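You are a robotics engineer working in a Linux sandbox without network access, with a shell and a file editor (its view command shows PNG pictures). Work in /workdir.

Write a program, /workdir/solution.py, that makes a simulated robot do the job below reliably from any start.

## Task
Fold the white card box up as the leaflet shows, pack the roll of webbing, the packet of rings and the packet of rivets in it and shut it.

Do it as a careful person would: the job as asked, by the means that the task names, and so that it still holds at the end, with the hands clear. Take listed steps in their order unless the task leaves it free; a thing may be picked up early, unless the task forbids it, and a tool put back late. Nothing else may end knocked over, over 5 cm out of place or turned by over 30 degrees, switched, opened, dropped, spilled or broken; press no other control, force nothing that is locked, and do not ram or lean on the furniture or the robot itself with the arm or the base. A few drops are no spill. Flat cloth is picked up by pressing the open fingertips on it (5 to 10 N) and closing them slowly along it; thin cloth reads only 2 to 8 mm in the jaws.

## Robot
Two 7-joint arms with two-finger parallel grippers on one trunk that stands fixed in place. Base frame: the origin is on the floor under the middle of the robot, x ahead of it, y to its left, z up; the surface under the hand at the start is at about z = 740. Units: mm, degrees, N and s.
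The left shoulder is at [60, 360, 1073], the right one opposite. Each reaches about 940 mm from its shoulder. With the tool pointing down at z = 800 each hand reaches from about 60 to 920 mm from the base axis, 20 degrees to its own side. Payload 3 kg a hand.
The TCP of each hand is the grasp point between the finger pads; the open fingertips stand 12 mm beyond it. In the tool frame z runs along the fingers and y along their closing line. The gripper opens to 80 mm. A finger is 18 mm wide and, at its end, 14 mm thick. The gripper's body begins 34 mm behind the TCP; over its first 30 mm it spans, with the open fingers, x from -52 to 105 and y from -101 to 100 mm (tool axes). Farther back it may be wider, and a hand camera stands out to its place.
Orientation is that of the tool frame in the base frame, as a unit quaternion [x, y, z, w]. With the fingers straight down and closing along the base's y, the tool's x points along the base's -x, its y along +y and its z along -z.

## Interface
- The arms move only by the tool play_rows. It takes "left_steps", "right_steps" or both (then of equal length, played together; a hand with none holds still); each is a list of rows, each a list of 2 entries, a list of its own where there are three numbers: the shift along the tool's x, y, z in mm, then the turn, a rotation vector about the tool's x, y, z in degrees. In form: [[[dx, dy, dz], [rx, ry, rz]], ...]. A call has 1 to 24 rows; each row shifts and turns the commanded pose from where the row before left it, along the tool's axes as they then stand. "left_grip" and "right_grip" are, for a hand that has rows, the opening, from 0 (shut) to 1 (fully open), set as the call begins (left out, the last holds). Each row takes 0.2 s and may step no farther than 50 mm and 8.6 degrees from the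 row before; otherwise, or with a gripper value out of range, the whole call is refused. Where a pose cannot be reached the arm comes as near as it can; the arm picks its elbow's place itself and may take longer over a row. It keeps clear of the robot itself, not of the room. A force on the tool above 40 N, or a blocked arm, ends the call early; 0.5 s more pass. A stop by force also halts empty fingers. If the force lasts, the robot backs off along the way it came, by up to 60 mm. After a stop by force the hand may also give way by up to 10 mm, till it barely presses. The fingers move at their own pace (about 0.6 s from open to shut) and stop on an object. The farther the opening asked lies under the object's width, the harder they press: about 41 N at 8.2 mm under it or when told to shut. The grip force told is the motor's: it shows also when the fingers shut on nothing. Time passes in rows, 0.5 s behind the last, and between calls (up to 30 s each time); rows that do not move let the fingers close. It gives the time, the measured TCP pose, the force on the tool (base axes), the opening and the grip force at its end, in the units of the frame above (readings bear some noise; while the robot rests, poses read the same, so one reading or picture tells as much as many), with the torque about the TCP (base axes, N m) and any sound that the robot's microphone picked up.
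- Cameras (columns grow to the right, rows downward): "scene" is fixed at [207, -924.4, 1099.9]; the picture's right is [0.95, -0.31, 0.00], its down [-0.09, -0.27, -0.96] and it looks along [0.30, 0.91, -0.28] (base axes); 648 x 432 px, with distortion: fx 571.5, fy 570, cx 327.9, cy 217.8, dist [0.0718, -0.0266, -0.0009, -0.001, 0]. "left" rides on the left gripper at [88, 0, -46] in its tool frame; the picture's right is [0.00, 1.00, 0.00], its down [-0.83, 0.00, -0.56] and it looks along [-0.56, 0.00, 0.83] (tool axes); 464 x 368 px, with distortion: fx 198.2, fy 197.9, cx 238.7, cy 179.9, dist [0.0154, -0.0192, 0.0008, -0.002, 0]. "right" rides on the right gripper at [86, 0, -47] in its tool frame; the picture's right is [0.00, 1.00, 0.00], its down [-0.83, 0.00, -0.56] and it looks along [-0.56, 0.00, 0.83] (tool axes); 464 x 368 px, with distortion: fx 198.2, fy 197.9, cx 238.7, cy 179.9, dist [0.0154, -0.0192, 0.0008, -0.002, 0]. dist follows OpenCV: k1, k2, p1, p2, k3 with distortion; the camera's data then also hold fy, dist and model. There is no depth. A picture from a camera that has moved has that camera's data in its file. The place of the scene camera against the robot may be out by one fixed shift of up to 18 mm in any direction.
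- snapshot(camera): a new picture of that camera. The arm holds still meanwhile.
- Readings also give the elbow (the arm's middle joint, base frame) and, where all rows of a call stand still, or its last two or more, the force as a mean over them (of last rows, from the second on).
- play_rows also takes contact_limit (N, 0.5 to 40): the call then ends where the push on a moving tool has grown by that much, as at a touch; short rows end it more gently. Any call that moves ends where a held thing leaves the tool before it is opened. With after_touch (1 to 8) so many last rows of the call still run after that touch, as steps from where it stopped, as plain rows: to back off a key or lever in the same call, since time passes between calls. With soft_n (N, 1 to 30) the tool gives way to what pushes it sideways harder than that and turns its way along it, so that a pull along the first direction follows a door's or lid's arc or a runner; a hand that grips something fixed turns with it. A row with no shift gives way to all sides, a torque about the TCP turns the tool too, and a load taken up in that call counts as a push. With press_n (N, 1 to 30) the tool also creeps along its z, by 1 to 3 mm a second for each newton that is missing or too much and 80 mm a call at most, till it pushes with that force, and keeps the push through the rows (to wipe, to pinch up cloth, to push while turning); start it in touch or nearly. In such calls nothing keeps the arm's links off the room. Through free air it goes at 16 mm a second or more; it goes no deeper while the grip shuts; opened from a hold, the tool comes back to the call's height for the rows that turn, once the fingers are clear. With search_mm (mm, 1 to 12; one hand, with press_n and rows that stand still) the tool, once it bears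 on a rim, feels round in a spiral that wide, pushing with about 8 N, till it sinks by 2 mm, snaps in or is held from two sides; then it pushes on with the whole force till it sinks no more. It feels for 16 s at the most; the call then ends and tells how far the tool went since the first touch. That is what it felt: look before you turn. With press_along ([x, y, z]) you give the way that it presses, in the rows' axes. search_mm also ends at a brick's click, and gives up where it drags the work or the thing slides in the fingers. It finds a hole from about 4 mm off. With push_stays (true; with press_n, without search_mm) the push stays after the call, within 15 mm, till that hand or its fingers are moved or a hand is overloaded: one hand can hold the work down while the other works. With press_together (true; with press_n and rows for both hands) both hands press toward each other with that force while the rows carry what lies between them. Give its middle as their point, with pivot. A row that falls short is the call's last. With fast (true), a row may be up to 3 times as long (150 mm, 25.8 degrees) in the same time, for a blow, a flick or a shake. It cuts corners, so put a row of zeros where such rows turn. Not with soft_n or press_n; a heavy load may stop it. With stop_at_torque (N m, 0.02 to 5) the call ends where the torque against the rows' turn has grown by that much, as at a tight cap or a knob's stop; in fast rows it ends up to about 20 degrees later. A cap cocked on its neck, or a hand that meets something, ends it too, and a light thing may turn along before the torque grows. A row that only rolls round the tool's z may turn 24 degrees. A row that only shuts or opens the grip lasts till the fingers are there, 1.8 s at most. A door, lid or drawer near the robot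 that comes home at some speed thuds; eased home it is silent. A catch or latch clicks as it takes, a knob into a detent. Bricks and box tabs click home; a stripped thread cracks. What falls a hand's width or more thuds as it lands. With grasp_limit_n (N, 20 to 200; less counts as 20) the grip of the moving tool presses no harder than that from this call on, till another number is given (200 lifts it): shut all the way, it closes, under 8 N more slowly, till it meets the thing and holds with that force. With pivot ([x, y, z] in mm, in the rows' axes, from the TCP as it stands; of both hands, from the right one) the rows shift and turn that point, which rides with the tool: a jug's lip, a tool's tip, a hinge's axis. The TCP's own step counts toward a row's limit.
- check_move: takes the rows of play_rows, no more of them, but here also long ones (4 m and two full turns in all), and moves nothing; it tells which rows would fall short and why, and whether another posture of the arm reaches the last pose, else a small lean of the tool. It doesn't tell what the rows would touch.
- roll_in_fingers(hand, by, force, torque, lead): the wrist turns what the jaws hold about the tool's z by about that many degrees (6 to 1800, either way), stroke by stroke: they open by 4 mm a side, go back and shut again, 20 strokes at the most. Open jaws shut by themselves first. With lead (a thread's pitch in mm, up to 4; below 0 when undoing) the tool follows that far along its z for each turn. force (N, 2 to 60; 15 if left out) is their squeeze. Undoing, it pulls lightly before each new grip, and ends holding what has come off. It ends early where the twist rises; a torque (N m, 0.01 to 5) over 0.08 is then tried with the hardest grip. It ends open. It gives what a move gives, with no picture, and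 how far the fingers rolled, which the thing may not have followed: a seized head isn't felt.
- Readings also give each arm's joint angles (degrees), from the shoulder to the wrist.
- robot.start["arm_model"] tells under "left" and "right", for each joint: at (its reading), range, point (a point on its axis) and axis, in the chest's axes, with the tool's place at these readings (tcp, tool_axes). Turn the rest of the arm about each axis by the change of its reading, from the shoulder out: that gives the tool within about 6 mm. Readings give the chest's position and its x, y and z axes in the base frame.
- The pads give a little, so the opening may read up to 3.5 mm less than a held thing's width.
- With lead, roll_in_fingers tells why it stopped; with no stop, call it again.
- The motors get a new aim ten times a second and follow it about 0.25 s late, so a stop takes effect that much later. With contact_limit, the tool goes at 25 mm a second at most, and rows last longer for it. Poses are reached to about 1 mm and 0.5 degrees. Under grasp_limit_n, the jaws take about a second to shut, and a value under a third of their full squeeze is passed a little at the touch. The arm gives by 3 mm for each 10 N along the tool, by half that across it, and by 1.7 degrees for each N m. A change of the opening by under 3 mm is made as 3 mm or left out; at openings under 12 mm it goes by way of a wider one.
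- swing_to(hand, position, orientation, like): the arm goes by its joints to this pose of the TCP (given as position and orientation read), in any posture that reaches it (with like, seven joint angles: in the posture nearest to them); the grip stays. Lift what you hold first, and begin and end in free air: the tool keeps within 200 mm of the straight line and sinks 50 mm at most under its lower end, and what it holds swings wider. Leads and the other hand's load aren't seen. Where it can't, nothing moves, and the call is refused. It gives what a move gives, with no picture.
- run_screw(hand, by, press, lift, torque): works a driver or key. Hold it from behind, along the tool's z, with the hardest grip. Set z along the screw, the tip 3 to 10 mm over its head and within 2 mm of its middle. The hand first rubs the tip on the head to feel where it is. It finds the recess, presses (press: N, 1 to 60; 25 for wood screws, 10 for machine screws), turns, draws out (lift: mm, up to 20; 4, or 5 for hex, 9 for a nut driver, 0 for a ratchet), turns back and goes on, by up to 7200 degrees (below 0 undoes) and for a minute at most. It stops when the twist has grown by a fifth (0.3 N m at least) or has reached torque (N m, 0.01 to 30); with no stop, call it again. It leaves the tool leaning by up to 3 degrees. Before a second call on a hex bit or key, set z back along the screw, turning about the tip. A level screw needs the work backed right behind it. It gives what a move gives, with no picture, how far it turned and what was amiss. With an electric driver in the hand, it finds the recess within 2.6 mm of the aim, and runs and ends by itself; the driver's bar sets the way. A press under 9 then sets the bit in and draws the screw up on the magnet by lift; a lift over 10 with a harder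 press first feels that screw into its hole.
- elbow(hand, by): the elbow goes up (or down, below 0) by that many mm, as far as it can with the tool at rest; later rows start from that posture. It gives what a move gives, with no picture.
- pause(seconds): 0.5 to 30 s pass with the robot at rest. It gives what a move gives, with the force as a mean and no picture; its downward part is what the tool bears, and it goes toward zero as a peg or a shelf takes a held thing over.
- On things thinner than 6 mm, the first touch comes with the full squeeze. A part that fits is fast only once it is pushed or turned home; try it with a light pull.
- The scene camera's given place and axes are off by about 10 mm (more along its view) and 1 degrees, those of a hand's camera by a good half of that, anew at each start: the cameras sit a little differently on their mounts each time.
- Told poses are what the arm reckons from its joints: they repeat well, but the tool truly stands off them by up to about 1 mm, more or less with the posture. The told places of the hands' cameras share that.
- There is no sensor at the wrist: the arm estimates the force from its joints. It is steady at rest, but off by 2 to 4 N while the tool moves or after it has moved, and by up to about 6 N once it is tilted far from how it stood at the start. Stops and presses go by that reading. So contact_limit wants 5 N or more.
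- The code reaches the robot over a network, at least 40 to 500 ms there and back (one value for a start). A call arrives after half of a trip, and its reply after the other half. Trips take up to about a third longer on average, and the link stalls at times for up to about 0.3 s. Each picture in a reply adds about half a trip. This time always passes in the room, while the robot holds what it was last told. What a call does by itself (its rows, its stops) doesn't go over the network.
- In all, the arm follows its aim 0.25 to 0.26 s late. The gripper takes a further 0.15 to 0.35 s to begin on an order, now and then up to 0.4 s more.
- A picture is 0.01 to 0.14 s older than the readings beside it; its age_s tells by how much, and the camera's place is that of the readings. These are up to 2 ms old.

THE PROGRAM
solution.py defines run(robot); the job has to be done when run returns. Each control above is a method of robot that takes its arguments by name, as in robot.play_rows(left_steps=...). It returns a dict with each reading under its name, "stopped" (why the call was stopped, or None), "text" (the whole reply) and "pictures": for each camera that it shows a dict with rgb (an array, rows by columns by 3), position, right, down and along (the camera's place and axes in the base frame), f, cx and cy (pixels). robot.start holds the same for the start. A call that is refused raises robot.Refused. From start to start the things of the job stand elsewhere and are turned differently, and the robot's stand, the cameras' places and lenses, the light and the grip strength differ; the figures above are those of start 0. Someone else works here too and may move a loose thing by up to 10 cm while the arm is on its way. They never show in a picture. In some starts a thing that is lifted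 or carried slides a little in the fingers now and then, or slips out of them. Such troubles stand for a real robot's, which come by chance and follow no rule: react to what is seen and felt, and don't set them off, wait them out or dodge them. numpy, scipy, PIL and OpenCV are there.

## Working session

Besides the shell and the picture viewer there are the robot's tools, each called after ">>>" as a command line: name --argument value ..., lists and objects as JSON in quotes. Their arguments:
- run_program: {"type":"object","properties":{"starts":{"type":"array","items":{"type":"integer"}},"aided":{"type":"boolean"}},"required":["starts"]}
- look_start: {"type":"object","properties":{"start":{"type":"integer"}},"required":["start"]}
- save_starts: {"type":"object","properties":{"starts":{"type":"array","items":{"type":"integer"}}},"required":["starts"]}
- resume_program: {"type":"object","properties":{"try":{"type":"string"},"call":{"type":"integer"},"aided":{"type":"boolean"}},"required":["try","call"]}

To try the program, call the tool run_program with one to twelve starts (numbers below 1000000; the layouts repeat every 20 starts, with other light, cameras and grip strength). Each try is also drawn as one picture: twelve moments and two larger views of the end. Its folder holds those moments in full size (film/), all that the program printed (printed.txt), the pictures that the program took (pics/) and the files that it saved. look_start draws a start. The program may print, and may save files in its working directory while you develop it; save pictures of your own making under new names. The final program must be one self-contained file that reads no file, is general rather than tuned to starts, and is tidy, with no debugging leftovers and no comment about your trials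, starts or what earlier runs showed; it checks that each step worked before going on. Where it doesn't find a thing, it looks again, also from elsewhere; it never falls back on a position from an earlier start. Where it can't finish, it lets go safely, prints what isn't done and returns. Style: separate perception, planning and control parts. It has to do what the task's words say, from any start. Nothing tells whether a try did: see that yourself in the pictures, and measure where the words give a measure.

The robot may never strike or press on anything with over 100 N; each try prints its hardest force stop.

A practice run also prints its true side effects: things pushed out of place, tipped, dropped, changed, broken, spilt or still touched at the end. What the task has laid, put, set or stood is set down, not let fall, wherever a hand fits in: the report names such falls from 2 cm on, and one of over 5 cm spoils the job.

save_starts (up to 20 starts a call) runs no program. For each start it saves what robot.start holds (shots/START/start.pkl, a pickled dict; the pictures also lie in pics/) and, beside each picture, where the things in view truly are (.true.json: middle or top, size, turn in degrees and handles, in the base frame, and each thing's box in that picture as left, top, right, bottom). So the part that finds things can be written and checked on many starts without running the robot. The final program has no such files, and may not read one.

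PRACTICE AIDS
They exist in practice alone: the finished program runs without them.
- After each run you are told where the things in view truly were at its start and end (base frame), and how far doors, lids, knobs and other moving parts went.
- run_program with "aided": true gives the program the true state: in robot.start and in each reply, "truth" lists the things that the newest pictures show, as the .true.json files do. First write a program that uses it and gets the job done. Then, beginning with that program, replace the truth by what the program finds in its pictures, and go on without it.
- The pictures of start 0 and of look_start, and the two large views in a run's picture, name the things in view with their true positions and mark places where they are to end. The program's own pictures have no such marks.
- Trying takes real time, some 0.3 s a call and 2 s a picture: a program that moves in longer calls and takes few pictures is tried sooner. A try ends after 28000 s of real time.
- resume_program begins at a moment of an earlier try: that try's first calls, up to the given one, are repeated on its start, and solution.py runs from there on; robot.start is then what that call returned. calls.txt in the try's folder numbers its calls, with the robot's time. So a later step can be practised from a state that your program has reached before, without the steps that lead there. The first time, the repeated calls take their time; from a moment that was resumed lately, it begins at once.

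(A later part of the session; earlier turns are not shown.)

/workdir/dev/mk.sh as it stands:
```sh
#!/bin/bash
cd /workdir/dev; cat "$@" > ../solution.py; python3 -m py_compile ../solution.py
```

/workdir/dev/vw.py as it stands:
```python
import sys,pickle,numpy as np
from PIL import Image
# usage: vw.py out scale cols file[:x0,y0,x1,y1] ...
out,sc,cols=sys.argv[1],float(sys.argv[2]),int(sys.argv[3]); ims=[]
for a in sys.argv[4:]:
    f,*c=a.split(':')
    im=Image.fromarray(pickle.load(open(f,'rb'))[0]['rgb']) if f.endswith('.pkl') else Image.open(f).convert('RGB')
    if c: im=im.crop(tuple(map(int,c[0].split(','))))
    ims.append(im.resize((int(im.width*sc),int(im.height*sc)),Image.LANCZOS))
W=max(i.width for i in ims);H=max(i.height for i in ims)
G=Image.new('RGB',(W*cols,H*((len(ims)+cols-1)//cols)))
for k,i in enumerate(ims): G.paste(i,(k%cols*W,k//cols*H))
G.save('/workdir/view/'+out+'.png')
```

View /workdir/view/g.png

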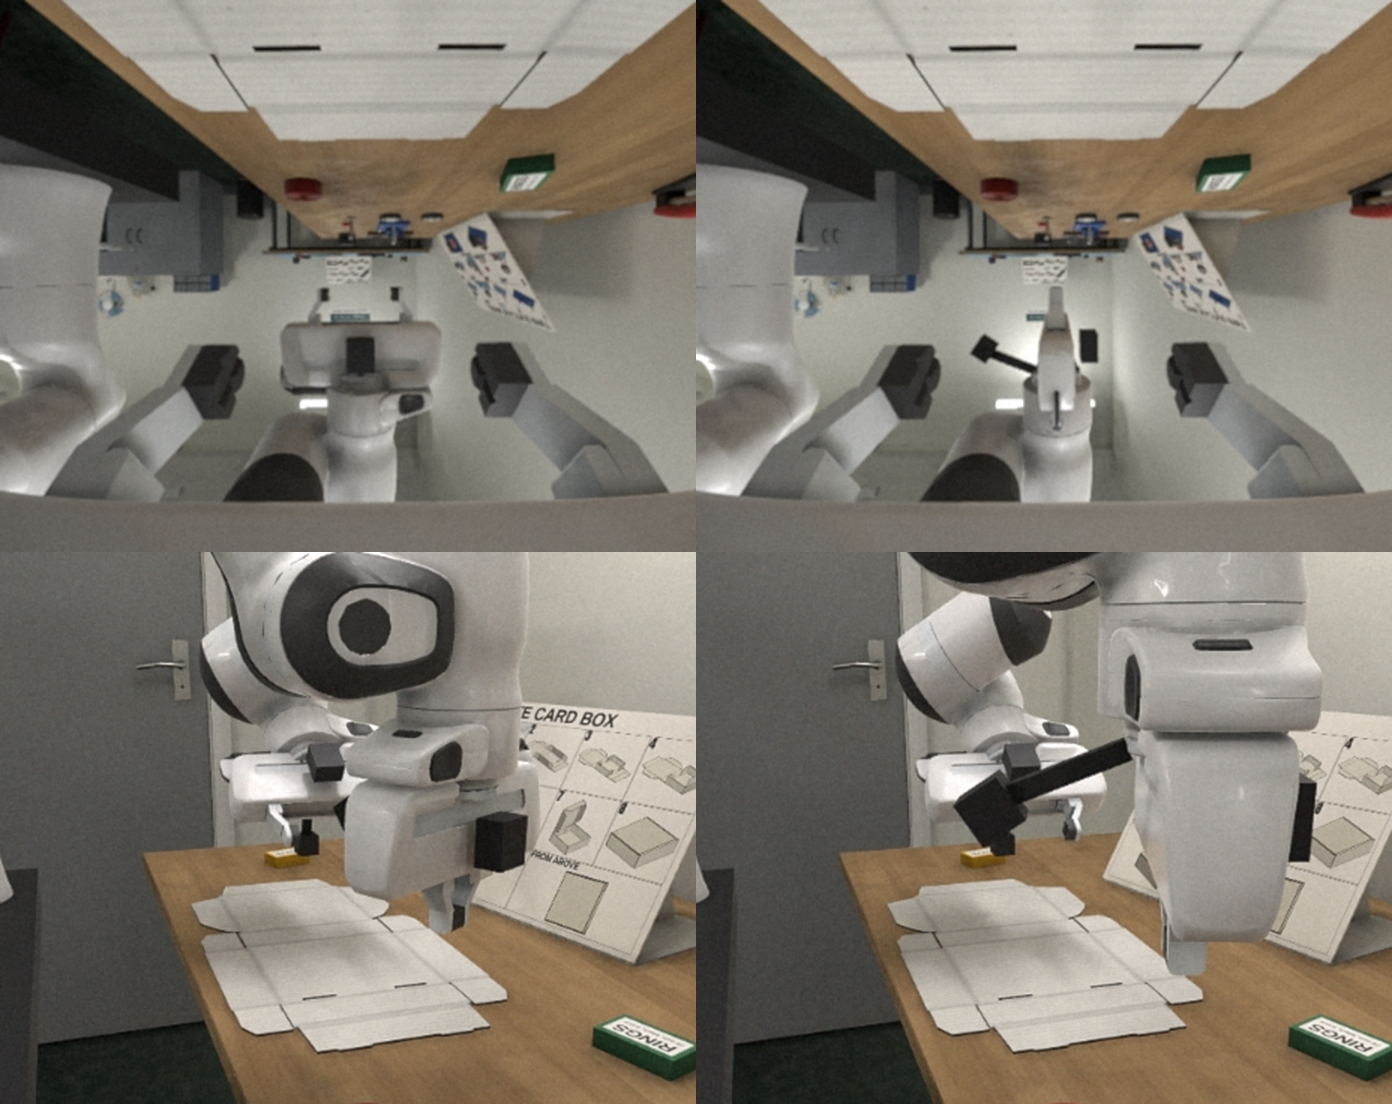

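View /workdir/view/l.png

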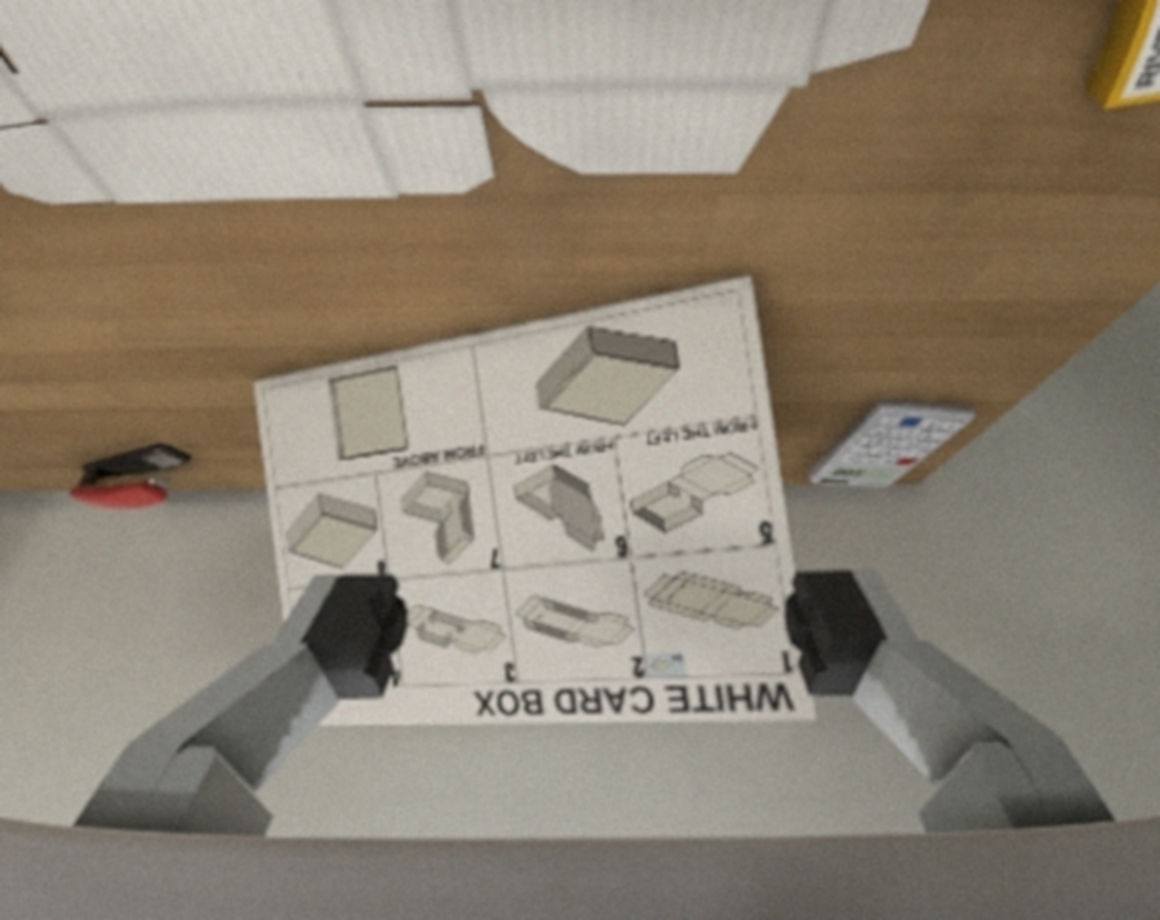

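```bash
cd /workdir; cat > dev/lib1.py <<'EOF'
import numpy as np, pickle, json, os
from scipy.spatial.transform import Rotation as Rot
np.set_printoptions(precision=1, suppress=True, linewidth=200)
X,Y,Z=np.eye(3)
TABLE=740.
def rotv(v): return Rot.from_rotvec(np.radians(v)).as_matrix()
DOWN=np.diag([-1.,1,-1])
def att(psi,lean=(0,0)): return rotv([-lean[1],lean[0],0])@rotv([0,0,psi-180])@DOWN
def sin(d): return np.sin(np.radians(d))
def cos(d): return np.cos(np.radians(d))
TIP=np.array([0,0,12.])
class Box:
    def __init__(s,x,y,yaw): s.o=np.array([x,y,0.]); s.yaw=yaw; s.R=rotv([0,0,yaw])
    def pose(s,p,psi,lean=(0,0),pt=TIP):
        l=(s.R@[lean[0],lean[1],0])[:2]; a=psi+s.yaw
        return np.r_[s.o+s.R@np.asarray(p,float)-att(a,l)@np.asarray(pt,float),a,l]
    def local(s,p): return s.R.T@(p-s.o)
def up(q,z): return np.r_[q[:2],z,q[3:]]
def by(q,d): return q+np.r_[d,0,0,0]
class Rig:
    def __init__(s,robot,m=1):
        s.r=robot; s.last=robot.start; s.truth={}; s.n=0; s.m=m; s.M=np.diag([1.,m,1]); s.fresh=set(); s.quiet=False
        s.side={'L':'left' if m>0 else 'right','F':'right' if m>0 else 'left'}
        s.note(robot.start); s.cmd={}
        for h,mid in(('L',95),('F',265)): s.cmd[h]=s.meas(h,mid)
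    def meas(s,h,near=None):
        k=s.side[h]; p=s.M@np.array(s.last[k+'_position'],float)-[0,0,TABLE]
        R=s.M@Rot.from_quat(s.last[k+'_orientation']).as_matrix()@s.M
        u=-R[:,2]; t=np.hypot(*u[:2]); l=u[:2]/max(t,1e-9)*np.degrees(np.arctan2(t,u[2]))
        x=rotv([-l[1],l[0],0]).T@R[:,0]; a=np.degrees(np.arctan2(x[1],x[0]))
        near=s.cmd[h][3] if near is None else near
        return np.r_[p,near+(a-near+180)%360-180,l]
    def pt(s,h,pt=TIP):
        q=s.meas(h); return q[:3]+att(q[3],q[4:])@pt
    def force(s,h): return s.M@np.array(s.last[s.side[h]+'_wrist_force'])
    def gap(s,h): return s.last[s.side[h]+'_finger_gap']
    def note(s,rep):
        if 'left_position' in rep: s.last=rep
        t=rep.get('truth')
        if t:
            if isinstance(t,dict): t=t.get('things',t)
            s.fresh=set()
            for x in t: s.truth[x['name']]=x; s.fresh.add(x['name'])
    def show(s,tag,hs='LF'):
        L=s.last; snd=[l for l in L['text'].split('\n') if 'sound' in l.lower() or 'heard' in l.lower() or 'short' in l.lower()]
        if s.quiet and not L['stopped'] and not snd or (not tag and not L['stopped'] and not snd): return
        print(f"[{s.n}] {tag} t={L['time']:.0f}",*[f"{h}: d{(s.meas(h)-s.cmd[h])[:3]} F{s.force(h)} g{s.gap(h)}" for h in hs], 'STOP '+str(L['stopped'])[:150] if L['stopped'] else '', snd or '')
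    def angles(s,tag=''):
        ab=lambda n:''.join(w[0] for w in n[15:].split())
        print('   ',tag,' '.join(f"{ab(n)}={t['now']:.0f}" for n,t in sorted(s.truth.items()) if n.startswith('white card box') and 'now' in t and n in s.fresh and abs(t['now'])>.6), [(t['centre'],t['yaw'],t['tilt']) for n,t in s.truth.items() if n=='white card box' and n in s.fresh])
    def snap(s,cam='scene',name=None):
        cam=s.side.get(cam,cam)
        rep=s.r.snapshot(camera=cam); s.n+=1; s.note(rep)
        p=rep['pictures'][cam]
        if name: pickle.dump((p,rep.get('truth'),{k:v for k,v in rep.items() if k not in('pictures','truth')}),open(name+'.pkl','wb'))
        return p
    def see(s,tag='',name=None,cam='scene'): s.snap(cam,name); s.angles(tag)
    def box(s):
        T=s.truth; t=T['white card box']; c=np.array(t['centre'])*[1,s.m,1]
        yaw=(t['yaw']*s.m+90)%180-90
        return Box(c[0],c[1]+.5,yaw)
    def dense(s,q0,way,mm,deg):
        out=[]
        for q in way:
            d=q-q0; n=max(1,int(np.ceil(max(np.linalg.norm(d[:3])/mm,(np.linalg.norm(d[3:])*1.05)/deg)-1e-6)))
            out+=[q0+d*k/n for k in range(1,n+1)]; q0=q
        return out
    def rows(s,q0,qs):
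        rows=[]
        for q in qs:
            R0=att(q0[3],q0[4:]); R=att(q[3],q[4:])
            rows.append([(s.M@R0.T@(q-q0)[:3]).tolist(),np.degrees(Rot.from_matrix(s.M@R0.T@R@s.M).as_rotvec()).tolist()]); q0=q
        return rows
    def go(s,L=None,F=None,mm=40,deg=8.3,Lg=None,Fg=None,tag='',**kw):
        ways={h:s.dense(s.cmd[h],w if isinstance(w,list) else [w],mm,deg) for h,w in(('L',L),('F',F)) if w is not None}
        n=max(len(w) for w in ways.values())
        for w in ways.values(): w+=[w[-1]]*(n-len(w))
        for a in range(0,n,24):
            args=dict(kw)
            for h,w in ways.items():
                args[s.side[h]+'_steps']=s.rows(s.cmd[h],w[a:a+24]); s.cmd[h]=w[a:a+24][-1]
                g=Lg if h=='L' else Fg
                if g is not None: args[s.side[h]+'_grip']=g/80
            rep=s.r.play_rows(**args); s.n+=1; s.note(rep)
            s.show(tag if a+24>=n or rep['stopped'] else '')
            if rep['stopped'] or 'press_n' in kw or 'soft_n' in kw:
                for h in 'LF': s.cmd[h]=s.meas(h)
                if rep['stopped']: return rep
        return rep
    def move(s,h,way,gap=None,**kw): return s.go(**{h:way,h+'g':gap},**kw)
    def touch(s,h,depth=8):
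        "down from where it stands till touch; gives the lowest tip's told height"
        q=s.cmd[h]; qq=s.quiet; sh=s.show; s.show=lambda *a:None
        r=s.move(h,by(q,[0,0,-depth]),mm=.45,contact_limit=5); s.show=sh
        return s.meas(h)[2] if r['stopped'] else None
EOF
cat > dev/e3.py <<'EOF'
def side_fold(g,B,sx,h,o,psi_h,psi_o,zb=0.9,push=8,top=140):
    lead=np.array([-9,0,12.])   # camera points outward, so the leading edge is at -x
    hold=lambda z,dx=0: B.pose([-sx*38+dx,0,z],psi_o,(-sx*8,0),pt=[9,0,12])
    P=lambda x,z,l=0: B.pose([sx*x,0,z],psi_h,(sx*l,0),pt=lead)
    g.go(**{h:[P(125,70)],o:[hold(70)],h+'g':0,o+'g':60},tag='above')
    g.go(**{h:[P(125,6)],o:[hold(6)]},mm=20,tag='near')
    z=g.touch(h); dz=z-12-2.8; print('touch',z,dz)
    g.move(h,[P(125,7),P(147,7),P(147,zb+dz+1.5)],mm=10)
    g.move(o,[hold(3),hold(-4),hold(-4,sx*2)],mm=2,tag='hold')
    g.move(h,[P(147,zb+dz)],mm=.5,tag='low'); print(B.local(g.pt(h,lead)))
    g.move(h,[P(143.5-push,zb+dz)],mm=1.5,tag='push'); print(B.local(g.pt(h,lead)))
    def arc(a,r,t): return 91.5+r*cos(a)-t*sin(a),1.4+r*sin(a)+t*cos(a)
    for a0,a1 in((0,15),(15,30),(30,45)):
        g.move(h,[P(*(np.array(arc(a,52-push,zb-1.4))+[0,dz+2*min(a/5,1)])) for a in np.arange(a0+3,a1+.1,3)],tag=f'arc{a1}'); g.see()
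    g.move(h,[P(150,45),P(150,4)],mm=15,tag='back'); g.see('rest','a')
def run(robot):
    g=Rig(robot); B=g.box()
    g.go(L=[B.pose([-80,150,200],180)],F=[B.pose([150,-150,200],360)],tag='turn')
    side_fold(g,B,1,'F','L',360,180)
EOF
dev/mk.sh lib1.py e3.py
```

```text
(no output)
```

>>> run_program --starts '[0]' --aided true

```text
start 0: the program ran to its end; ended at 39 s after 17 calls; force stops 0; side effects: set box is still touched; picture: runs/016_start0/film.png
truly, at the start (base frame, mm): white card box middle [493.0, -49.0, 741.0], turned 0.0 degrees; roll of webbing middle [401.0, -391.0, 750.0], turned 9.0 degrees; white card box inside top [493.0, -48.0, 743.0], turned 0.0 degrees; packet of rings middle [683.0, -334.0, 750.0], turned 109.0 degrees; packet of rivets middle [546.0, 404.0, 750.0], turned -165.0 degrees; white card box lid middle [493.0, 170.0, 741.0], turned to 0.0 degrees (shut 90.0, open 0.0); white card box back wall middle [493.0, 63.0, 741.0], turned to -0.0 degrees (shut 90.0, open 0.0); white card box right lid wing middle [600.0, 173.0, 741.0], turned to 0.0 degrees (shut 90.0, open 0.0); white card box right back ear middle [610.0, 62.0, 741.0], turned to 0.0 degrees (shut 90.0, open 0.0); white card box left lid wing middle [386.0, 173.0, 741.0], turned to 0.0 degrees (shut 90.0, open 0.0); white card box lid flap middle [494.0, 272.0, 741.0], turned to 0.0 degrees (shut 90.0, open 0.0); white card box left back ear middle [376.0, 63.0, 741.0], turned to 0.0 degrees (shut 90.0, open 0.0); white card box inner wall middle [492.0, -219.0, 741.0], turned to -0.0 degrees (shut 90.0, open 0.0); white card box right side middle [610.0, -50.0, 741.0], turned to 0.0 degrees (shut 90.0, open 0.0); white card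 box wall top middle [492.0, -191.0, 741.0], turned to -0.0 degrees (shut 90.0, open 0.0); white card box front wall middle [493.0, -162.0, 741.0], turned to -0.0 degrees (shut 90.0, open 0.0)
truly, at the end (base frame, mm): white card box middle [490.0, -50.0, 741.0], turned -1.0 degrees; roll of webbing middle [401.0, -391.0, 750.0], turned 9.0 degrees; white card box inside top [490.0, -49.0, 743.0], turned -1.0 degrees; packet of rings middle [683.0, -334.0, 750.0], turned 109.0 degrees; packet of rivets middle [546.0, 404.0, 750.0], turned -165.0 degrees; white card box right side middle [608.0, -52.0, 742.0], turned to 0.7 degrees (shut 90.0, open 0.0); white card box left side middle [373.0, -49.0, 742.0], turned to 0.0 degrees (shut 90.0, open 0.0); white card box back wall middle [492.0, 62.0, 741.0], turned to 0.0 degrees (shut 90.0, open 0.0); white card box right back ear middle [609.0, 60.0, 742.0], turned to 0.0 degrees (shut 90.0, open 0.0); white card box front wall middle [489.0, -163.0, 742.0], turned to 0.0 degrees (shut 90.0, open 0.0); white card box right front ear middle [606.0, -164.0, 742.0], turned to 0.0 degrees (shut 90.0, open 0.0); white card box left back ear middle [375.0, 63.0, 742.0], turned to 0.0 degrees (shut 90.0, open 0.0); white card box left front ear middle [372.0, -162.0, 742.0], turned to -0.0 degrees (shut 90.0, open 0.0); white card box wall top middle [489.0, -192.0, 742.0], turned to -0.0 degrees (shut 90.0, open 0.0); white card box inner wall middle [489.0, -220.0, 742.0], turned to -0.0 degrees (shut 90.0, open 0.0); white card box lid middle [493.0, 169.0, 742.0], turned to -0.0 degrees (shut 90.0, open 0.0)
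truly, parts that move: white card box lid turns from 90 (shut) to 0 (open) degrees: 0 at the start, 0 to 0 on the way, -0 at the end; white card box back wall turns from 90 (shut) to 0 (open) degrees: -0 at the start, -0 to -0 on the way, 0 at the end; white card box right lid wing turns from 90 (shut) to 0 (open) degrees: 0 at the start, 0 to 0 on the way, 0 at the end; white card box right back ear turns from 90 (shut) to 0 (open) degrees: 0 at the start, 0 to 0 on the way, 0 at the end; white card box left lid wing turns from 90 (shut) to 0 (open) degrees: 0 at the start, 0 to 0 on the way, 0 at the end; white card box lid flap turns from 90 (shut) to 0 (open) degrees: 0 at the start, 0 to 0 on the way, 0 at the end; white card box left back ear turns from 90 (shut) to 0 (open) degrees: 0 at the start, 0 to 0 on the way, 0 at the end; white card box inner wall turns from 90 (shut) to 0 (open) degrees: -0 at the start, -0 to -0 on the way, -0 at the end
[1] turn t=5 L: d[-0.2  0.3 -0.1] F[ 1.4 -0.5 -0.1] g80.0 F: d[ 0.7 -0.7 -0.9] F[-3.5 -0.6  0.9] g80.0  
[2] above t=8 L: d[-16.4  47.   41.2] F[-0.9 -0.8  0.8] g60.0 F: d[ 0.8 -0.8 -1.2] F[-2.7  0.6 -0.6] g0.0  ['left hand out of reach, approached as far as the arm can: row 5 (row 5: the arm would meet the other arm; short by 31.0 mm and 1.0 degrees)']
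[3] near t=10 L: d[-18.6  48.2  41.2] F[1.3 0.2 0.8] g60.0 F: d[ 0.8 -0.4 -1.1] F[-2.5  1.3  0. ] g0.0  
touch 15.5 0.7000000000000002
[7] hold t=24 L: d[-3.4  5.9  7.1] F[-2.   0.6  6.6] g60.2 F: d[-0.7  0.2 -0.3] F[-1.9  0.6 -0.4] g0.0  
[8] low t=26 L: d[-3.3  5.9  7.1] F[-1.8  0.5  6.4] g60.2 F: d[-0.7  0.1  0.3] F[-2.9  0.6 -0.1] g0.0  
[146.3   0.1   1.9]
[9] push t=29 L: d[-3.8  5.5  7.1] F[-4.7  0.3  7.4] g60.0 F: d[ 3.1 -1.5  0.8] F[ 5.8 -1.1  0.9] g0.0  
[138.7  -1.5   2.3]
[10] arc15 t=31 L: d[-3.1  5.4  7.1] F[-3.2  0.4  6.9] g60.0 F: d[-0.6  0.3  0.2] F[-2.7  0.6 -2.7] g0.0  
     rs=1 [([490.0, -50.0, 741.0], -1.0, 0)]
[12] arc30 t=33 L: d[-3.   5.4  7.1] F[-3.1  0.3  7.2] g60.0 F: d[-0.2  0.2  0.1] F[-0.2  0.4 -2.9] g0.0  
     rs=1 [([490.0, -50.0, 741.0], -1.0, 0)]
[14] arc45 t=36 L: d[-2.9  5.2  7.2] F[-3.5  0.7  8.1] g60.0 F: d[-1.   0.5 -0.4] F[-1.2 -0.2 -0.6] g0.0  
     rs=1 [([490.0, -50.0, 741.0], -1.0, 0)]
[16] back t=38 L: d[-2.9  5.2  7.2] F[-2.7  0.2  7.1] g60.0 F: d[0.  0.5 0.4] F[-1.2  0.  -0.7] g0.0  
    rest rs=1 [([490.0, -50.0, 741.0], -1.0, 0)]
```

```bash
cd /workdir; ls runs/016_start0 runs/016_start0/film; python3 - <<'EOF'
import pickle
d=pickle.load(open('runs/016_start0/a.pkl','rb'))[2]
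print(d['text'])
s=pickle.load(open('shots/0/start.pkl','rb'))
import json
print(json.dumps(s['arm_model'])[:2500])
EOF
python3 dev/vw.py a 1 2 runs/016_start0/a.pkl $(ls runs/016_start0/film/* | tail -1)
```

```text
runs/016_start0:
a.pkl
calls.txt
film
film.png
pics
printed.txt
solution.py

runs/016_start0/film:
00_0s.png
01_5s.png
02_12s.png
03_12s.png
04_20s.png
05_26s.png
06_31s.png
07_34s.png
08_36s.png
09_36s.png
10_39s.png
11_39s.png
taken
{"left": {"at": [20.45, -0.99, 5.69, 129.74, 0.13, 51.27, 26.08], "range": [[-164.0, 164.0], [-99.0, 99.0], [-164.0, 164.0], [6.0, 174.0], [-164.0, 164.0], [-33.0, 179.0], [-209.0, 119.0]], "point": [[60.0, 360.0, 0.0], [60.0, 360.0, 0.0], [54.9, 361.9, 316.0], [128.9, 325.6, 317.4], [444.3, 171.2, 141.4], [444.3, 171.2, 141.4], [523.3, 132.6, 34.3]], "axis": [[0.0, 0.0, -1.0], [0.3493, 0.937, 0.0], [0.0163, -0.0061, -0.9999], [0.4404, 0.8978, 0.0017], [-0.7006, 0.3425, 0.6259], [0.4392, 0.8984, 0.0], [0.0003, -0.0001, 1.0]], "slides": [false, false, false, false, false, false, false], "tcp": [523.3, 132.6, -65.7], "tool_axes": [[-1.0, -0.0005, 0.0003], [-0.0005, 1.0, 0.0001], [-0.0003, 0.0001, -1.0]]}, "right": {"at": [3.47, -16.13, 4.73, 137.32, 1.53, 58.72, 7.16], "range": [[-164.0, 164.0], [-99.0, 99.0], [-164.0, 164.0], [6.0, 174.0], [-164.0, 164.0], [-33.0, 179.0], [-209.0, 119.0]], "point": [[60.0, -360.0, 0.0], [60.0, -360.0, 0.0], [-27.6, -365.3, 303.6], [50.8, -353.7, 326.4], [418.7, -305.0, 197.8], [418.7, -305.0, 197.8], [506.1, -293.9, 90.9]], "axis": [[0.0, 0.0, 1.0], [-0.0604, 0.9982, 0.0], [-0.2773, -0.0168, 0.9606], [-0.1393, 0.99, -0.0229], [0.8483, 0.1073, -0.5185], [-0.1256, 0.9921, -0.0001], [0.0007, 0.0, -1.0]], "slides": [false, false, false, false, false, false, false], "tcp": [506.1, -293.9, -9.1], "tool_axes":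 [[-1.0, -0.0009, -0.0007], [-0.0009, 1.0, 0.0], [0.0007, 0.0, -1.0]]}}
```

View /workdir/runs/016_start0/film.png

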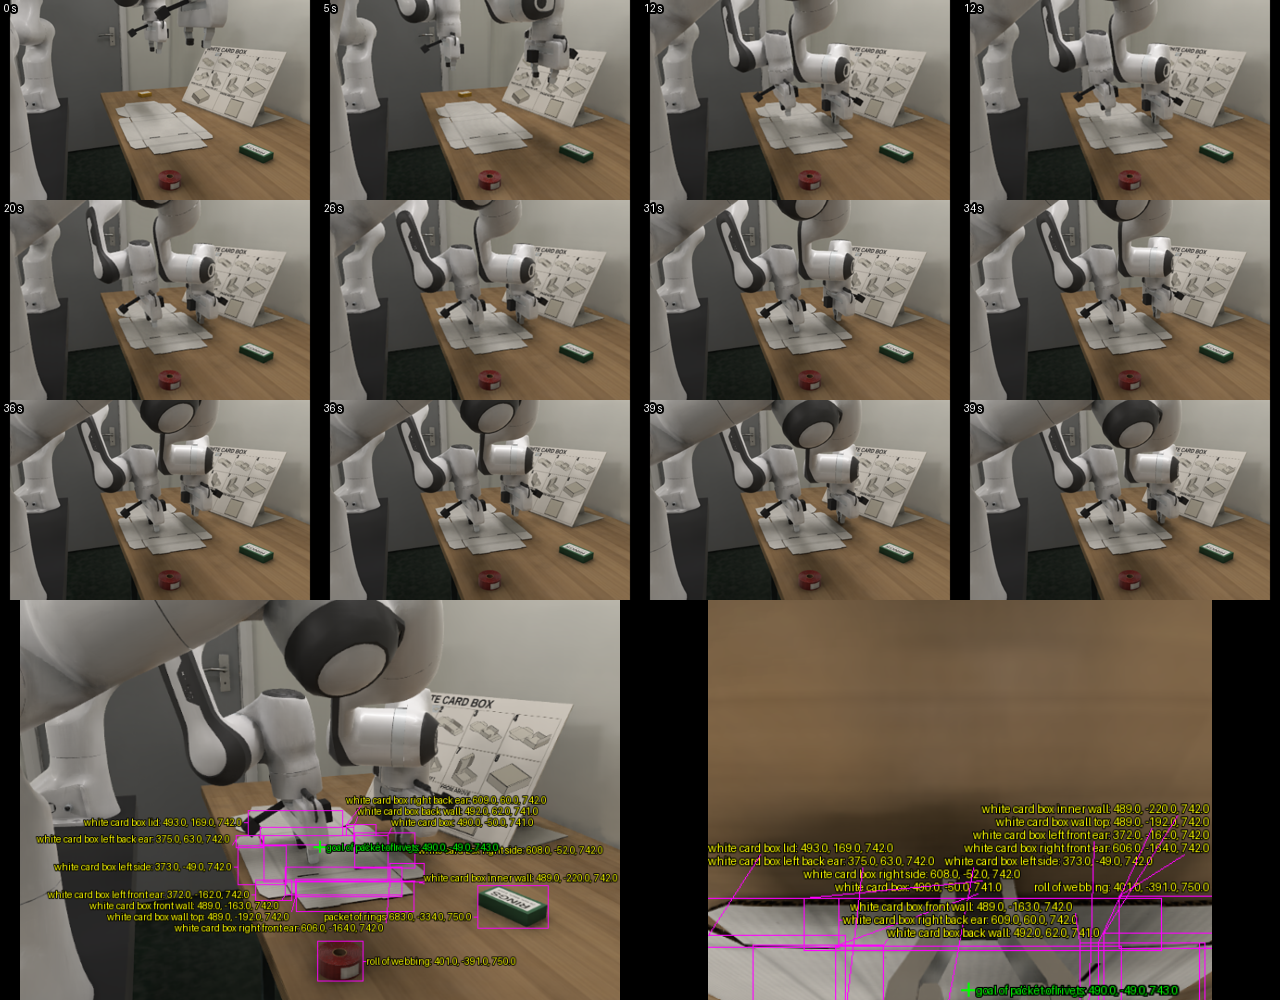

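```bash
cd /workdir; cat > dev/e4.py <<'EOF'
import re
def probe(g,qL,qF,B,d,tag,verbose=False):
    "closes in along d (box frame, the way F lies from L)"
    d=B.R@np.asarray(d,float); ss=np.arange(120,-61,-10)
    L=[by(qL,-d*s/2) for s in ss]; F=[by(qF,d*s/2) for s in ss]
    mid=lambda a,b:[a+(b-a)*k/4 for k in(1,2,3)]
    L=mid(g.cmd['L'],L[0])+L; F=mid(g.cmd['F'],F[0])+F
    r=g.r.check_move(left_steps=g.rows(g.cmd['L'],L),right_steps=g.rows(g.cmd['F'],F))
    t=r['text']
    if verbose: print(t, list(r))
    m=re.search(r'[Rr]ows? (\d+)',t)
    k=int(m.group(1))-4 if m and 'short' in t else None
    print(tag,'fails at extra',None if k is None else (ss[k] if k>=0 else 'early'),'' if k is None or 'other arm' in t else t[:150])
def run(robot):
    g=Rig(robot); B=g.box()
    g.go(L=[B.pose([-80,200,150],180)],F=[B.pose([150,-200,150],360)],tag='turn')
    print(g.last['left_elbow'],g.last['right_elbow'])
    v=True
    for yaw in(0,-25):
      B=Box(493,-49,yaw)
      for dy,lh,lf,lxh,lxf in((0,0,0,0,0),(0,0,0,10,10),(60,0,0,10,10),(60,20,0,10,10),(60,20,15,0,0),(60,20,15,10,10),(120,0,0,10,10),(120,20,15,10,10)):
        probe(g,B.pose([-35,dy/2,3],180,(-lxh,lh)),B.pose([68,-dy/2,28],360,(lxf,-lf)),B,[1,0,0],f'yaw{yaw} dy{dy} ly {lh} {lf} lx {lxh} {lxf}',v); v=False
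    r=robot.elbow(hand='right',by=-120); g.note(r); print(r['text'][:300]); print(g.last['left_elbow'],g.last['right_elbow'])
    B=Box(493,-49,0)
    for dy,lh,lf,lxh,lxf in((0,0,0,0,0),(0,0,0,10,10),(60,0,0,10,10),(60,20,15,10,10)):
        probe(g,B.pose([-35,dy/2,3],180,(-lxh,lh)),B.pose([68,-dy/2,28],360,(lxf,-lf)),B,[1,0,0],f'elbow dy{dy} ly {lh} {lf} lx {lxh} {lxf}')
    for k in range(4):
        g.go(F=[B.pose([150,-200,100+50*(k%2)],360)],mm=5); print(g.last['right_elbow'],g.last['right_joint angles'])
EOF
dev/mk.sh lib1.py e4.py
```

```text
(no output)
```

>>> run_program --starts '[0]' --aided true

```text
start 0: the program ran to its end; ended at 28 s after 26 calls; force stops 0; side effects: none; picture: runs/017_start0/film.png
truly, at the start (base frame, mm): white card box middle [493.0, -49.0, 741.0], turned 0.0 degrees; roll of webbing middle [401.0, -391.0, 750.0], turned 9.0 degrees; white card box inside top [493.0, -48.0, 743.0], turned 0.0 degrees; packet of rings middle [683.0, -334.0, 750.0], turned 109.0 degrees; packet of rivets middle [546.0, 404.0, 750.0], turned -165.0 degrees; white card box lid middle [493.0, 170.0, 741.0], turned to 0.0 degrees (shut 90.0, open 0.0); white card box back wall middle [493.0, 63.0, 741.0], turned to -0.0 degrees (shut 90.0, open 0.0); white card box right lid wing middle [600.0, 173.0, 741.0], turned to 0.0 degrees (shut 90.0, open 0.0); white card box right back ear middle [610.0, 62.0, 741.0], turned to 0.0 degrees (shut 90.0, open 0.0); white card box left lid wing middle [386.0, 173.0, 741.0], turned to 0.0 degrees (shut 90.0, open 0.0); white card box lid flap middle [494.0, 272.0, 741.0], turned to 0.0 degrees (shut 90.0, open 0.0); white card box left back ear middle [376.0, 63.0, 741.0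], turned to 0.0 degrees (shut 90.0, open 0.0); white card box inner wall middle [492.0, -219.0, 741.0], turned to -0.0 degrees (shut 90.0, open 0.0); white card box right side middle [610.0, -50.0, 741.0], turned to 0.0 degrees (shut 90.0, open 0.0); white card box wall top middle [492.0, -191.0, 741.0], turned to -0.0 degrees (shut 90.0, open 0.0); white card box front wall middle [493.0, -162.0, 741.0], turned to -0.0 degrees (shut 90.0, open 0.0)
truly, at the end (base frame, mm): white card box middle [493.0, -49.0, 741.0], turned 0.0 degrees; roll of webbing middle [401.0, -391.0, 750.0], turned 9.0 degrees; white card box inside top [493.0, -48.0, 743.0], turned 0.0 degrees; packet of rings middle [683.0, -334.0, 750.0], turned 109.0 degrees; packet of rivets middle [546.0, 404.0, 750.0], turned -165.0 degrees; white card box left lid wing middle [386.0, 173.0, 741.0], turned to 0.0 degrees (shut 90.0, open 0.0); white card box lid middle [493.0, 170.0, 741.0], turned to 0.0 degrees (shut 90.0, open 0.0); white card box right front ear middle [610.0, -162.0, 741.0], turned to -0.0 degrees (shut 90.0, open 0.0); white card box left back ear middle [376.0, 63.0, 741.0], turned to 0.0 degrees (shut 90.0, open 0.0); white card box back wall middle [493.0, 63.0, 741.0], turned to -0.0 degrees (shut 90.0, open 0.0); white card box lid flap middle [494.0, 272.0, 741.0], turned to 0.0 degrees (shut 90.0, open 0.0); white card box inner wall middle [492.0, -219.0, 741.0], turned to -0.0 degrees (shut 90.0, open 0.0); white card box wall top middle [492.0, -191.0, 741.0], turned to -0.0 degrees (shut 90.0, open 0.0); white card box front wall middle [493.0, -162.0, 741.0], turned to -0.0 degrees (shut 90.0, open 0.0); white card box right lid wing middle [600.0, 173.0, 741.0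], turned to 0.0 degrees (shut 90.0, open 0.0); white card box right side middle [610.0, -50.0, 741.0], turned to 0.0 degrees (shut 90.0, open 0.0)
truly, parts that move: white card box lid turns from 90 (shut) to 0 (open) degrees: 0 at the start, 0 to 0 on the way, 0 at the end; white card box back wall turns from 90 (shut) to 0 (open) degrees: -0 at the start, -0 to -0 on the way, -0 at the end; white card box right lid wing turns from 90 (shut) to 0 (open) degrees: 0 at the start, 0 to 0 on the way, 0 at the end; white card box right back ear turns from 90 (shut) to 0 (open) degrees: 0 at the start, 0 to 0 on the way, 0 at the end; white card box left lid wing turns from 90 (shut) to 0 (open) degrees: 0 at the start, 0 to 0 on the way, 0 at the end; white card box lid flap turns from 90 (shut) to 0 (open) degrees: 0 at the start, 0 to 0 on the way, 0 at the end; white card box left back ear turns from 90 (shut) to 0 (open) degrees: 0 at the start, 0 to 0 on the way, 0 at the end; white card box inner wall turns from 90 (shut) to 0 (open) degrees: -0 at the start, -0 to -0 on the way, -0 at the end
[1] turn t=5 L: d[-0.5  0.4  0.2] F[-0.3 -0.8  0.2] g80.0 F: d[ 0.1 -0.1  1.5] F[-3.7 -0.5  0.6] g80.0  
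[103.1, 329.0, 1395.1] [247.0, -340.9, 1340.0]
every row is in reach ['stopped', 'text', 'every row is in reach', 'truth', 'pictures']
yaw0 dy0 ly 0 0 lx 0 0 fails at extra None 
yaw0 dy0 ly 0 0 lx 10 10 fails at extra None 
yaw0 dy60 ly 0 0 lx 10 10 fails at extra None 
yaw0 dy60 ly 20 0 lx 10 10 fails at extra None 
yaw0 dy60 ly 20 15 lx 0 0 fails at extra None 
yaw0 dy60 ly 20 15 lx 10 10 fails at extra None 
yaw0 dy120 ly 0 0 lx 10 10 fails at extra None 
yaw0 dy120 ly 20 15 lx 10 10 fails at extra None 
yaw-25 dy0 ly 0 0 lx 0 0 fails at extra 100 
yaw-25 dy0 ly 0 0 lx 10 10 fails at extra None 
yaw-25 dy60 ly 0 0 lx 10 10 fails at extra None 
yaw-25 dy60 ly 20 0 lx 10 10 fails at extra None 
yaw-25 dy60 ly 20 15 lx 0 0 fails at extra None 
yaw-25 dy60 ly 20 15 lx 10 10 fails at extra None 
yaw-25 dy120 ly 0 0 lx 10 10 fails at extra None 
yaw-25 dy120 ly 20 15 lx 10 10 fails at extra None 
time: 14.7
left_position: [412.7, 151.7, 902.1]
left_orientation: [0.0, 1.0, 0.0, 0.0]
left_wrist_force: [0.4, -1.6, 0.0]
left_ft_torque: [0.27, 0.11, 0.0]
left_finger_gap: 80.0
left_gripper_force: 0.0
left_joint angles: [22.5, -5.4, 8.4, 154.2, 1.5, 31.2, 29.5]
left_elbow: [103.1, 329.0, 1395.1]
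ri
[103.1, 329.0, 1395.1] [286.1, -544.1, 1220.9]
elbow dy0 ly 0 0 lx 0 0 fails at extra None 
elbow dy0 ly 0 0 lx 10 10 fails at extra None 
elbow dy60 ly 0 0 lx 10 10 fails at extra None 
elbow dy60 ly 20 15 lx 10 10 fails at extra None 
[298.9, -540.9, 1203.0] [-52.4, 61.1, 71.4, 112.6, -67.8, 63.9, -129.8]
[284.9, -542.9, 1222.9] [-55.1, 58.3, 77.0, 112.8, -63.8, 67.8, -131.2]
[299.0, -543.0, 1200.0] [-52.5, 61.7, 71.8, 112.5, -68.4, 64.4, -129.6]
[286.0, -543.9, 1220.1] [-55.2, 59.0, 77.3, 112.7, -64.3, 68.3, -131.0]
```

```bash
cd /workdir; cat > dev/e4.py <<'EOF'
import re
def probe(g,qF,B,d):
    d=B.R@np.asarray(d,float); ss=np.arange(130,-51,-10)
    F=[by(qF,d*s) for s in ss]
    mid=lambda a,b:[a+(b-a)*k/4 for k in(1,2,3)]
    F=mid(g.cmd['F'],F[0])+F
    t=g.r.check_move(right_steps=g.rows(g.cmd['F'],F))['text']
    m=re.search(r'[Rr]ows? (\d+)',t)
    k=int(m.group(1))-4 if m and 'short' in t else None
    return ('ok' if k is None else (ss[k] if k>=0 else 'early')),'' if k is None or 'other arm' in t else '*'
def run(robot):
    g=Rig(robot); B=g.box(); g.quiet=True
    g.go(L=[B.pose([-80,200,150],180)],F=[B.pose([200,-250,150],360)],tag='turn')
    for el in(0,1):
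      if el:
        for h in('left','right'): r=robot.elbow(hand=h,by=-110); g.note(r)
      print('elbows',g.last['left_elbow'],g.last['right_elbow'])
      for yaw in(0,-25):
        B=Box(493,-49,yaw)
        for lh,lxh in((0,0),(0,10),(20,0),(20,10)):
          g.go(L=[B.pose([-35,0,63],180,(-lxh,lh))])
          print(f'yaw{yaw} holder ly{lh} lx{lxh}:',' | '.join(f'dy{dy} '+' '.join('%s%s'%probe(g,B.pose([68,-dy,88],360,(lxf,-lf)),B,[1,0,0]) for lf,lxf in((0,0),(0,10),(15,0),(15,10))) for dy in(0,70)))
EOF
dev/mk.sh lib1.py e4.py
```

```text
(no output)
```

>>> run_program --starts '[0]' --aided true

```text
start 0: the program ran to its end; ended at 88 s after 147 calls; force stops 0; side effects: none; picture: runs/018_start0/film.png
truly, at the start (base frame, mm): white card box middle [493.0, -49.0, 741.0], turned 0.0 degrees; roll of webbing middle [401.0, -391.0, 750.0], turned 9.0 degrees; white card box inside top [493.0, -48.0, 743.0], turned 0.0 degrees; packet of rings middle [683.0, -334.0, 750.0], turned 109.0 degrees; packet of rivets middle [546.0, 404.0, 750.0], turned -165.0 degrees; white card box lid middle [493.0, 170.0, 741.0], turned to 0.0 degrees (shut 90.0, open 0.0); white card box back wall middle [493.0, 63.0, 741.0], turned to -0.0 degrees (shut 90.0, open 0.0); white card box right lid wing middle [600.0, 173.0, 741.0], turned to 0.0 degrees (shut 90.0, open 0.0); white card box right back ear middle [610.0, 62.0, 741.0], turned to 0.0 degrees (shut 90.0, open 0.0); white card box left lid wing middle [386.0, 173.0, 741.0], turned to 0.0 degrees (shut 90.0, open 0.0); white card box lid flap middle [494.0, 272.0, 741.0], turned to 0.0 degrees (shut 90.0, open 0.0); white card box left back ear middle [376.0, 63.0, 741.0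], turned to 0.0 degrees (shut 90.0, open 0.0); white card box inner wall middle [492.0, -219.0, 741.0], turned to -0.0 degrees (shut 90.0, open 0.0); white card box right side middle [610.0, -50.0, 741.0], turned to 0.0 degrees (shut 90.0, open 0.0); white card box wall top middle [492.0, -191.0, 741.0], turned to -0.0 degrees (shut 90.0, open 0.0); white card box front wall middle [493.0, -162.0, 741.0], turned to -0.0 degrees (shut 90.0, open 0.0)
truly, at the end (base frame, mm): white card box middle [493.0, -49.0, 741.0], turned 0.0 degrees; roll of webbing middle [401.0, -391.0, 750.0], turned 9.0 degrees; white card box inside top [493.0, -48.0, 743.0], turned 0.0 degrees; packet of rings middle [683.0, -334.0, 750.0], turned 109.0 degrees; packet of rivets middle [546.0, 404.0, 750.0], turned -165.0 degrees; white card box left side middle [376.0, -49.0, 741.0], turned to 0.0 degrees (shut 90.0, open 0.0); white card box back wall middle [493.0, 63.0, 741.0], turned to -0.0 degrees (shut 90.0, open 0.0); white card box left back ear middle [376.0, 63.0, 741.0], turned to 0.0 degrees (shut 90.0, open 0.0); white card box front wall middle [493.0, -162.0, 741.0], turned to -0.0 degrees (shut 90.0, open 0.0); white card box right side middle [610.0, -50.0, 741.0], turned to 0.0 degrees (shut 90.0, open 0.0); white card box left front ear middle [376.0, -162.0, 741.0], turned to -0.0 degrees (shut 90.0, open 0.0); white card box wall top middle [492.0, -191.0, 741.0], turned to -0.0 degrees (shut 90.0, open 0.0); white card box right back ear middle [610.0, 62.0, 741.0], turned to 0.0 degrees (shut 90.0, open 0.0); white card box inner wall middle [492.0, -219.0, 741.0], turned to -0.0 degrees (shut 90.0, open 0.0); white card box right front ear middle [610.0, -162.0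, 741.0], turned to -0.0 degrees (shut 90.0, open 0.0); white card box lid middle [493.0, 170.0, 741.0], turned to 0.0 degrees (shut 90.0, open 0.0)
truly, parts that move: white card box lid turns from 90 (shut) to 0 (open) degrees: 0 at the start, 0 to 0 on the way, 0 at the end; white card box back wall turns from 90 (shut) to 0 (open) degrees: -0 at the start, -0 to -0 on the way, -0 at the end; white card box right lid wing turns from 90 (shut) to 0 (open) degrees: 0 at the start, 0 to 0 on the way, 0 at the end; white card box right back ear turns from 90 (shut) to 0 (open) degrees: 0 at the start, 0 to 0 on the way, 0 at the end; white card box left lid wing turns from 90 (shut) to 0 (open) degrees: 0 at the start, 0 to 0 on the way, 0 at the end; white card box lid flap turns from 90 (shut) to 0 (open) degrees: 0 at the start, 0 to 0 on the way, 0 at the end; white card box left back ear turns from 90 (shut) to 0 (open) degrees: 0 at the start, 0 to 0 on the way, 0 at the end; white card box inner wall turns from 90 (shut) to 0 (open) degrees: -0 at the start, -0 to -0 on the way, -0 at the end
elbows [103.1, 329.0, 1395.1] [276.0, -359.9, 1318.0]
yaw0 holder ly0 lx0: dy0 70 30 -30 -50 | dy70 -30 ok -40 ok
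yaw0 holder ly0 lx10: dy0 30 -10 ok ok | dy70 ok ok ok ok
yaw0 holder ly20 lx0: dy0 -30 -50 -40 ok | dy70 ok ok ok ok
yaw0 holder ly20 lx10: dy0 ok ok ok ok | dy70 ok ok ok ok
yaw-25 holder ly0 lx0: dy0 -20 -50 -30 -50 | dy70 -30 ok -40 ok
yaw-25 holder ly0 lx10: dy0 -50 ok ok ok | dy70 ok ok ok ok
yaw-25 holder ly20 lx0: dy0 -30 -50 -30 ok | dy70 ok ok ok ok
yaw-25 holder ly20 lx10: dy0 ok ok ok ok | dy70 ok ok ok ok
elbows [351.1, 431.9, 1202.0] [295.0, -544.9, 1204.1]
yaw0 holder ly0 lx0: dy0 90 50 -30 -50 | dy70 -30 ok -40 ok
yaw0 holder ly0 lx10: dy0 40 0 ok ok | dy70 ok ok ok ok
yaw0 holder ly20 lx0: dy0 -30 -50 -30 ok | dy70 ok ok ok ok
yaw0 holder ly20 lx10: dy0 ok ok ok ok | dy70 ok ok ok ok
yaw-25 holder ly0 lx0: dy0 -20 -30 -30 -50 | dy70 -30 ok -40 ok
yaw-25 holder ly0 lx10: dy0 -50 ok ok ok | dy70 ok ok ok ok
yaw-25 holder ly20 lx0: dy0 -30 -50 -30 ok | dy70 ok ok ok ok
yaw-25 holder ly20 lx10: dy0 ok ok ok ok | dy70 ok ok ok ok
```

```bash
cd /workdir; cat > dev/e4.py <<'EOF'
def slide(g,B,h,psi,lean,pt,gap,tag,depth=5,y=-150,span=14):
    P=lambda dy,z: B.pose([0,y+dy,z],psi,lean,pt)
    g.move(h,[P(0,25),P(0,5)],gap,mm=20)
    g.move(h,[P(0,2.8-depth)],mm=1.5)
    out=[]
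    for a in(span*.7,span,-span*.7,-span):
        r=g.move(h,[P(a,2.8-depth)],mm=1.5); out.append(np.r_[g.force(h)[1:],(g.meas(h)-g.cmd[h])[1:3]])
    print(tag,*out); g.move(h,[P(0,25)],mm=10); g.see()
def run(robot):
    g=Rig(robot); B=g.box(); g.quiet=True
    g.go(L=[B.pose([0,200,150],180)],F=[B.pose([0,-200,150],180)],tag='turn')
    slide(g,B,'F',180,(0,0),TIP,60,'card on table',y=0,span=8)
    B=g.box()
    g.move('L',[B.pose([0,120,20],180),B.pose([0,120,5],180)],60); g.move('L',[B.pose([0,120,-8],180)],mm=1.5); print(g.force('L'))
    slide(g,B,'F',180,(0,0),TIP,0,'flat tip')
    slide(g,B,'F',180,(10,0),[-9,0,12],0,'side edge')
    slide(g,B,'F',180,(0,-10),[0,-14,12],0,'outer edge')
    slide(g,B,'F',180,(10,-10),[-9,-14,12],0,'outer corner')
EOF
dev/mk.sh lib1.py e4.py
```

```text
(no output)
```

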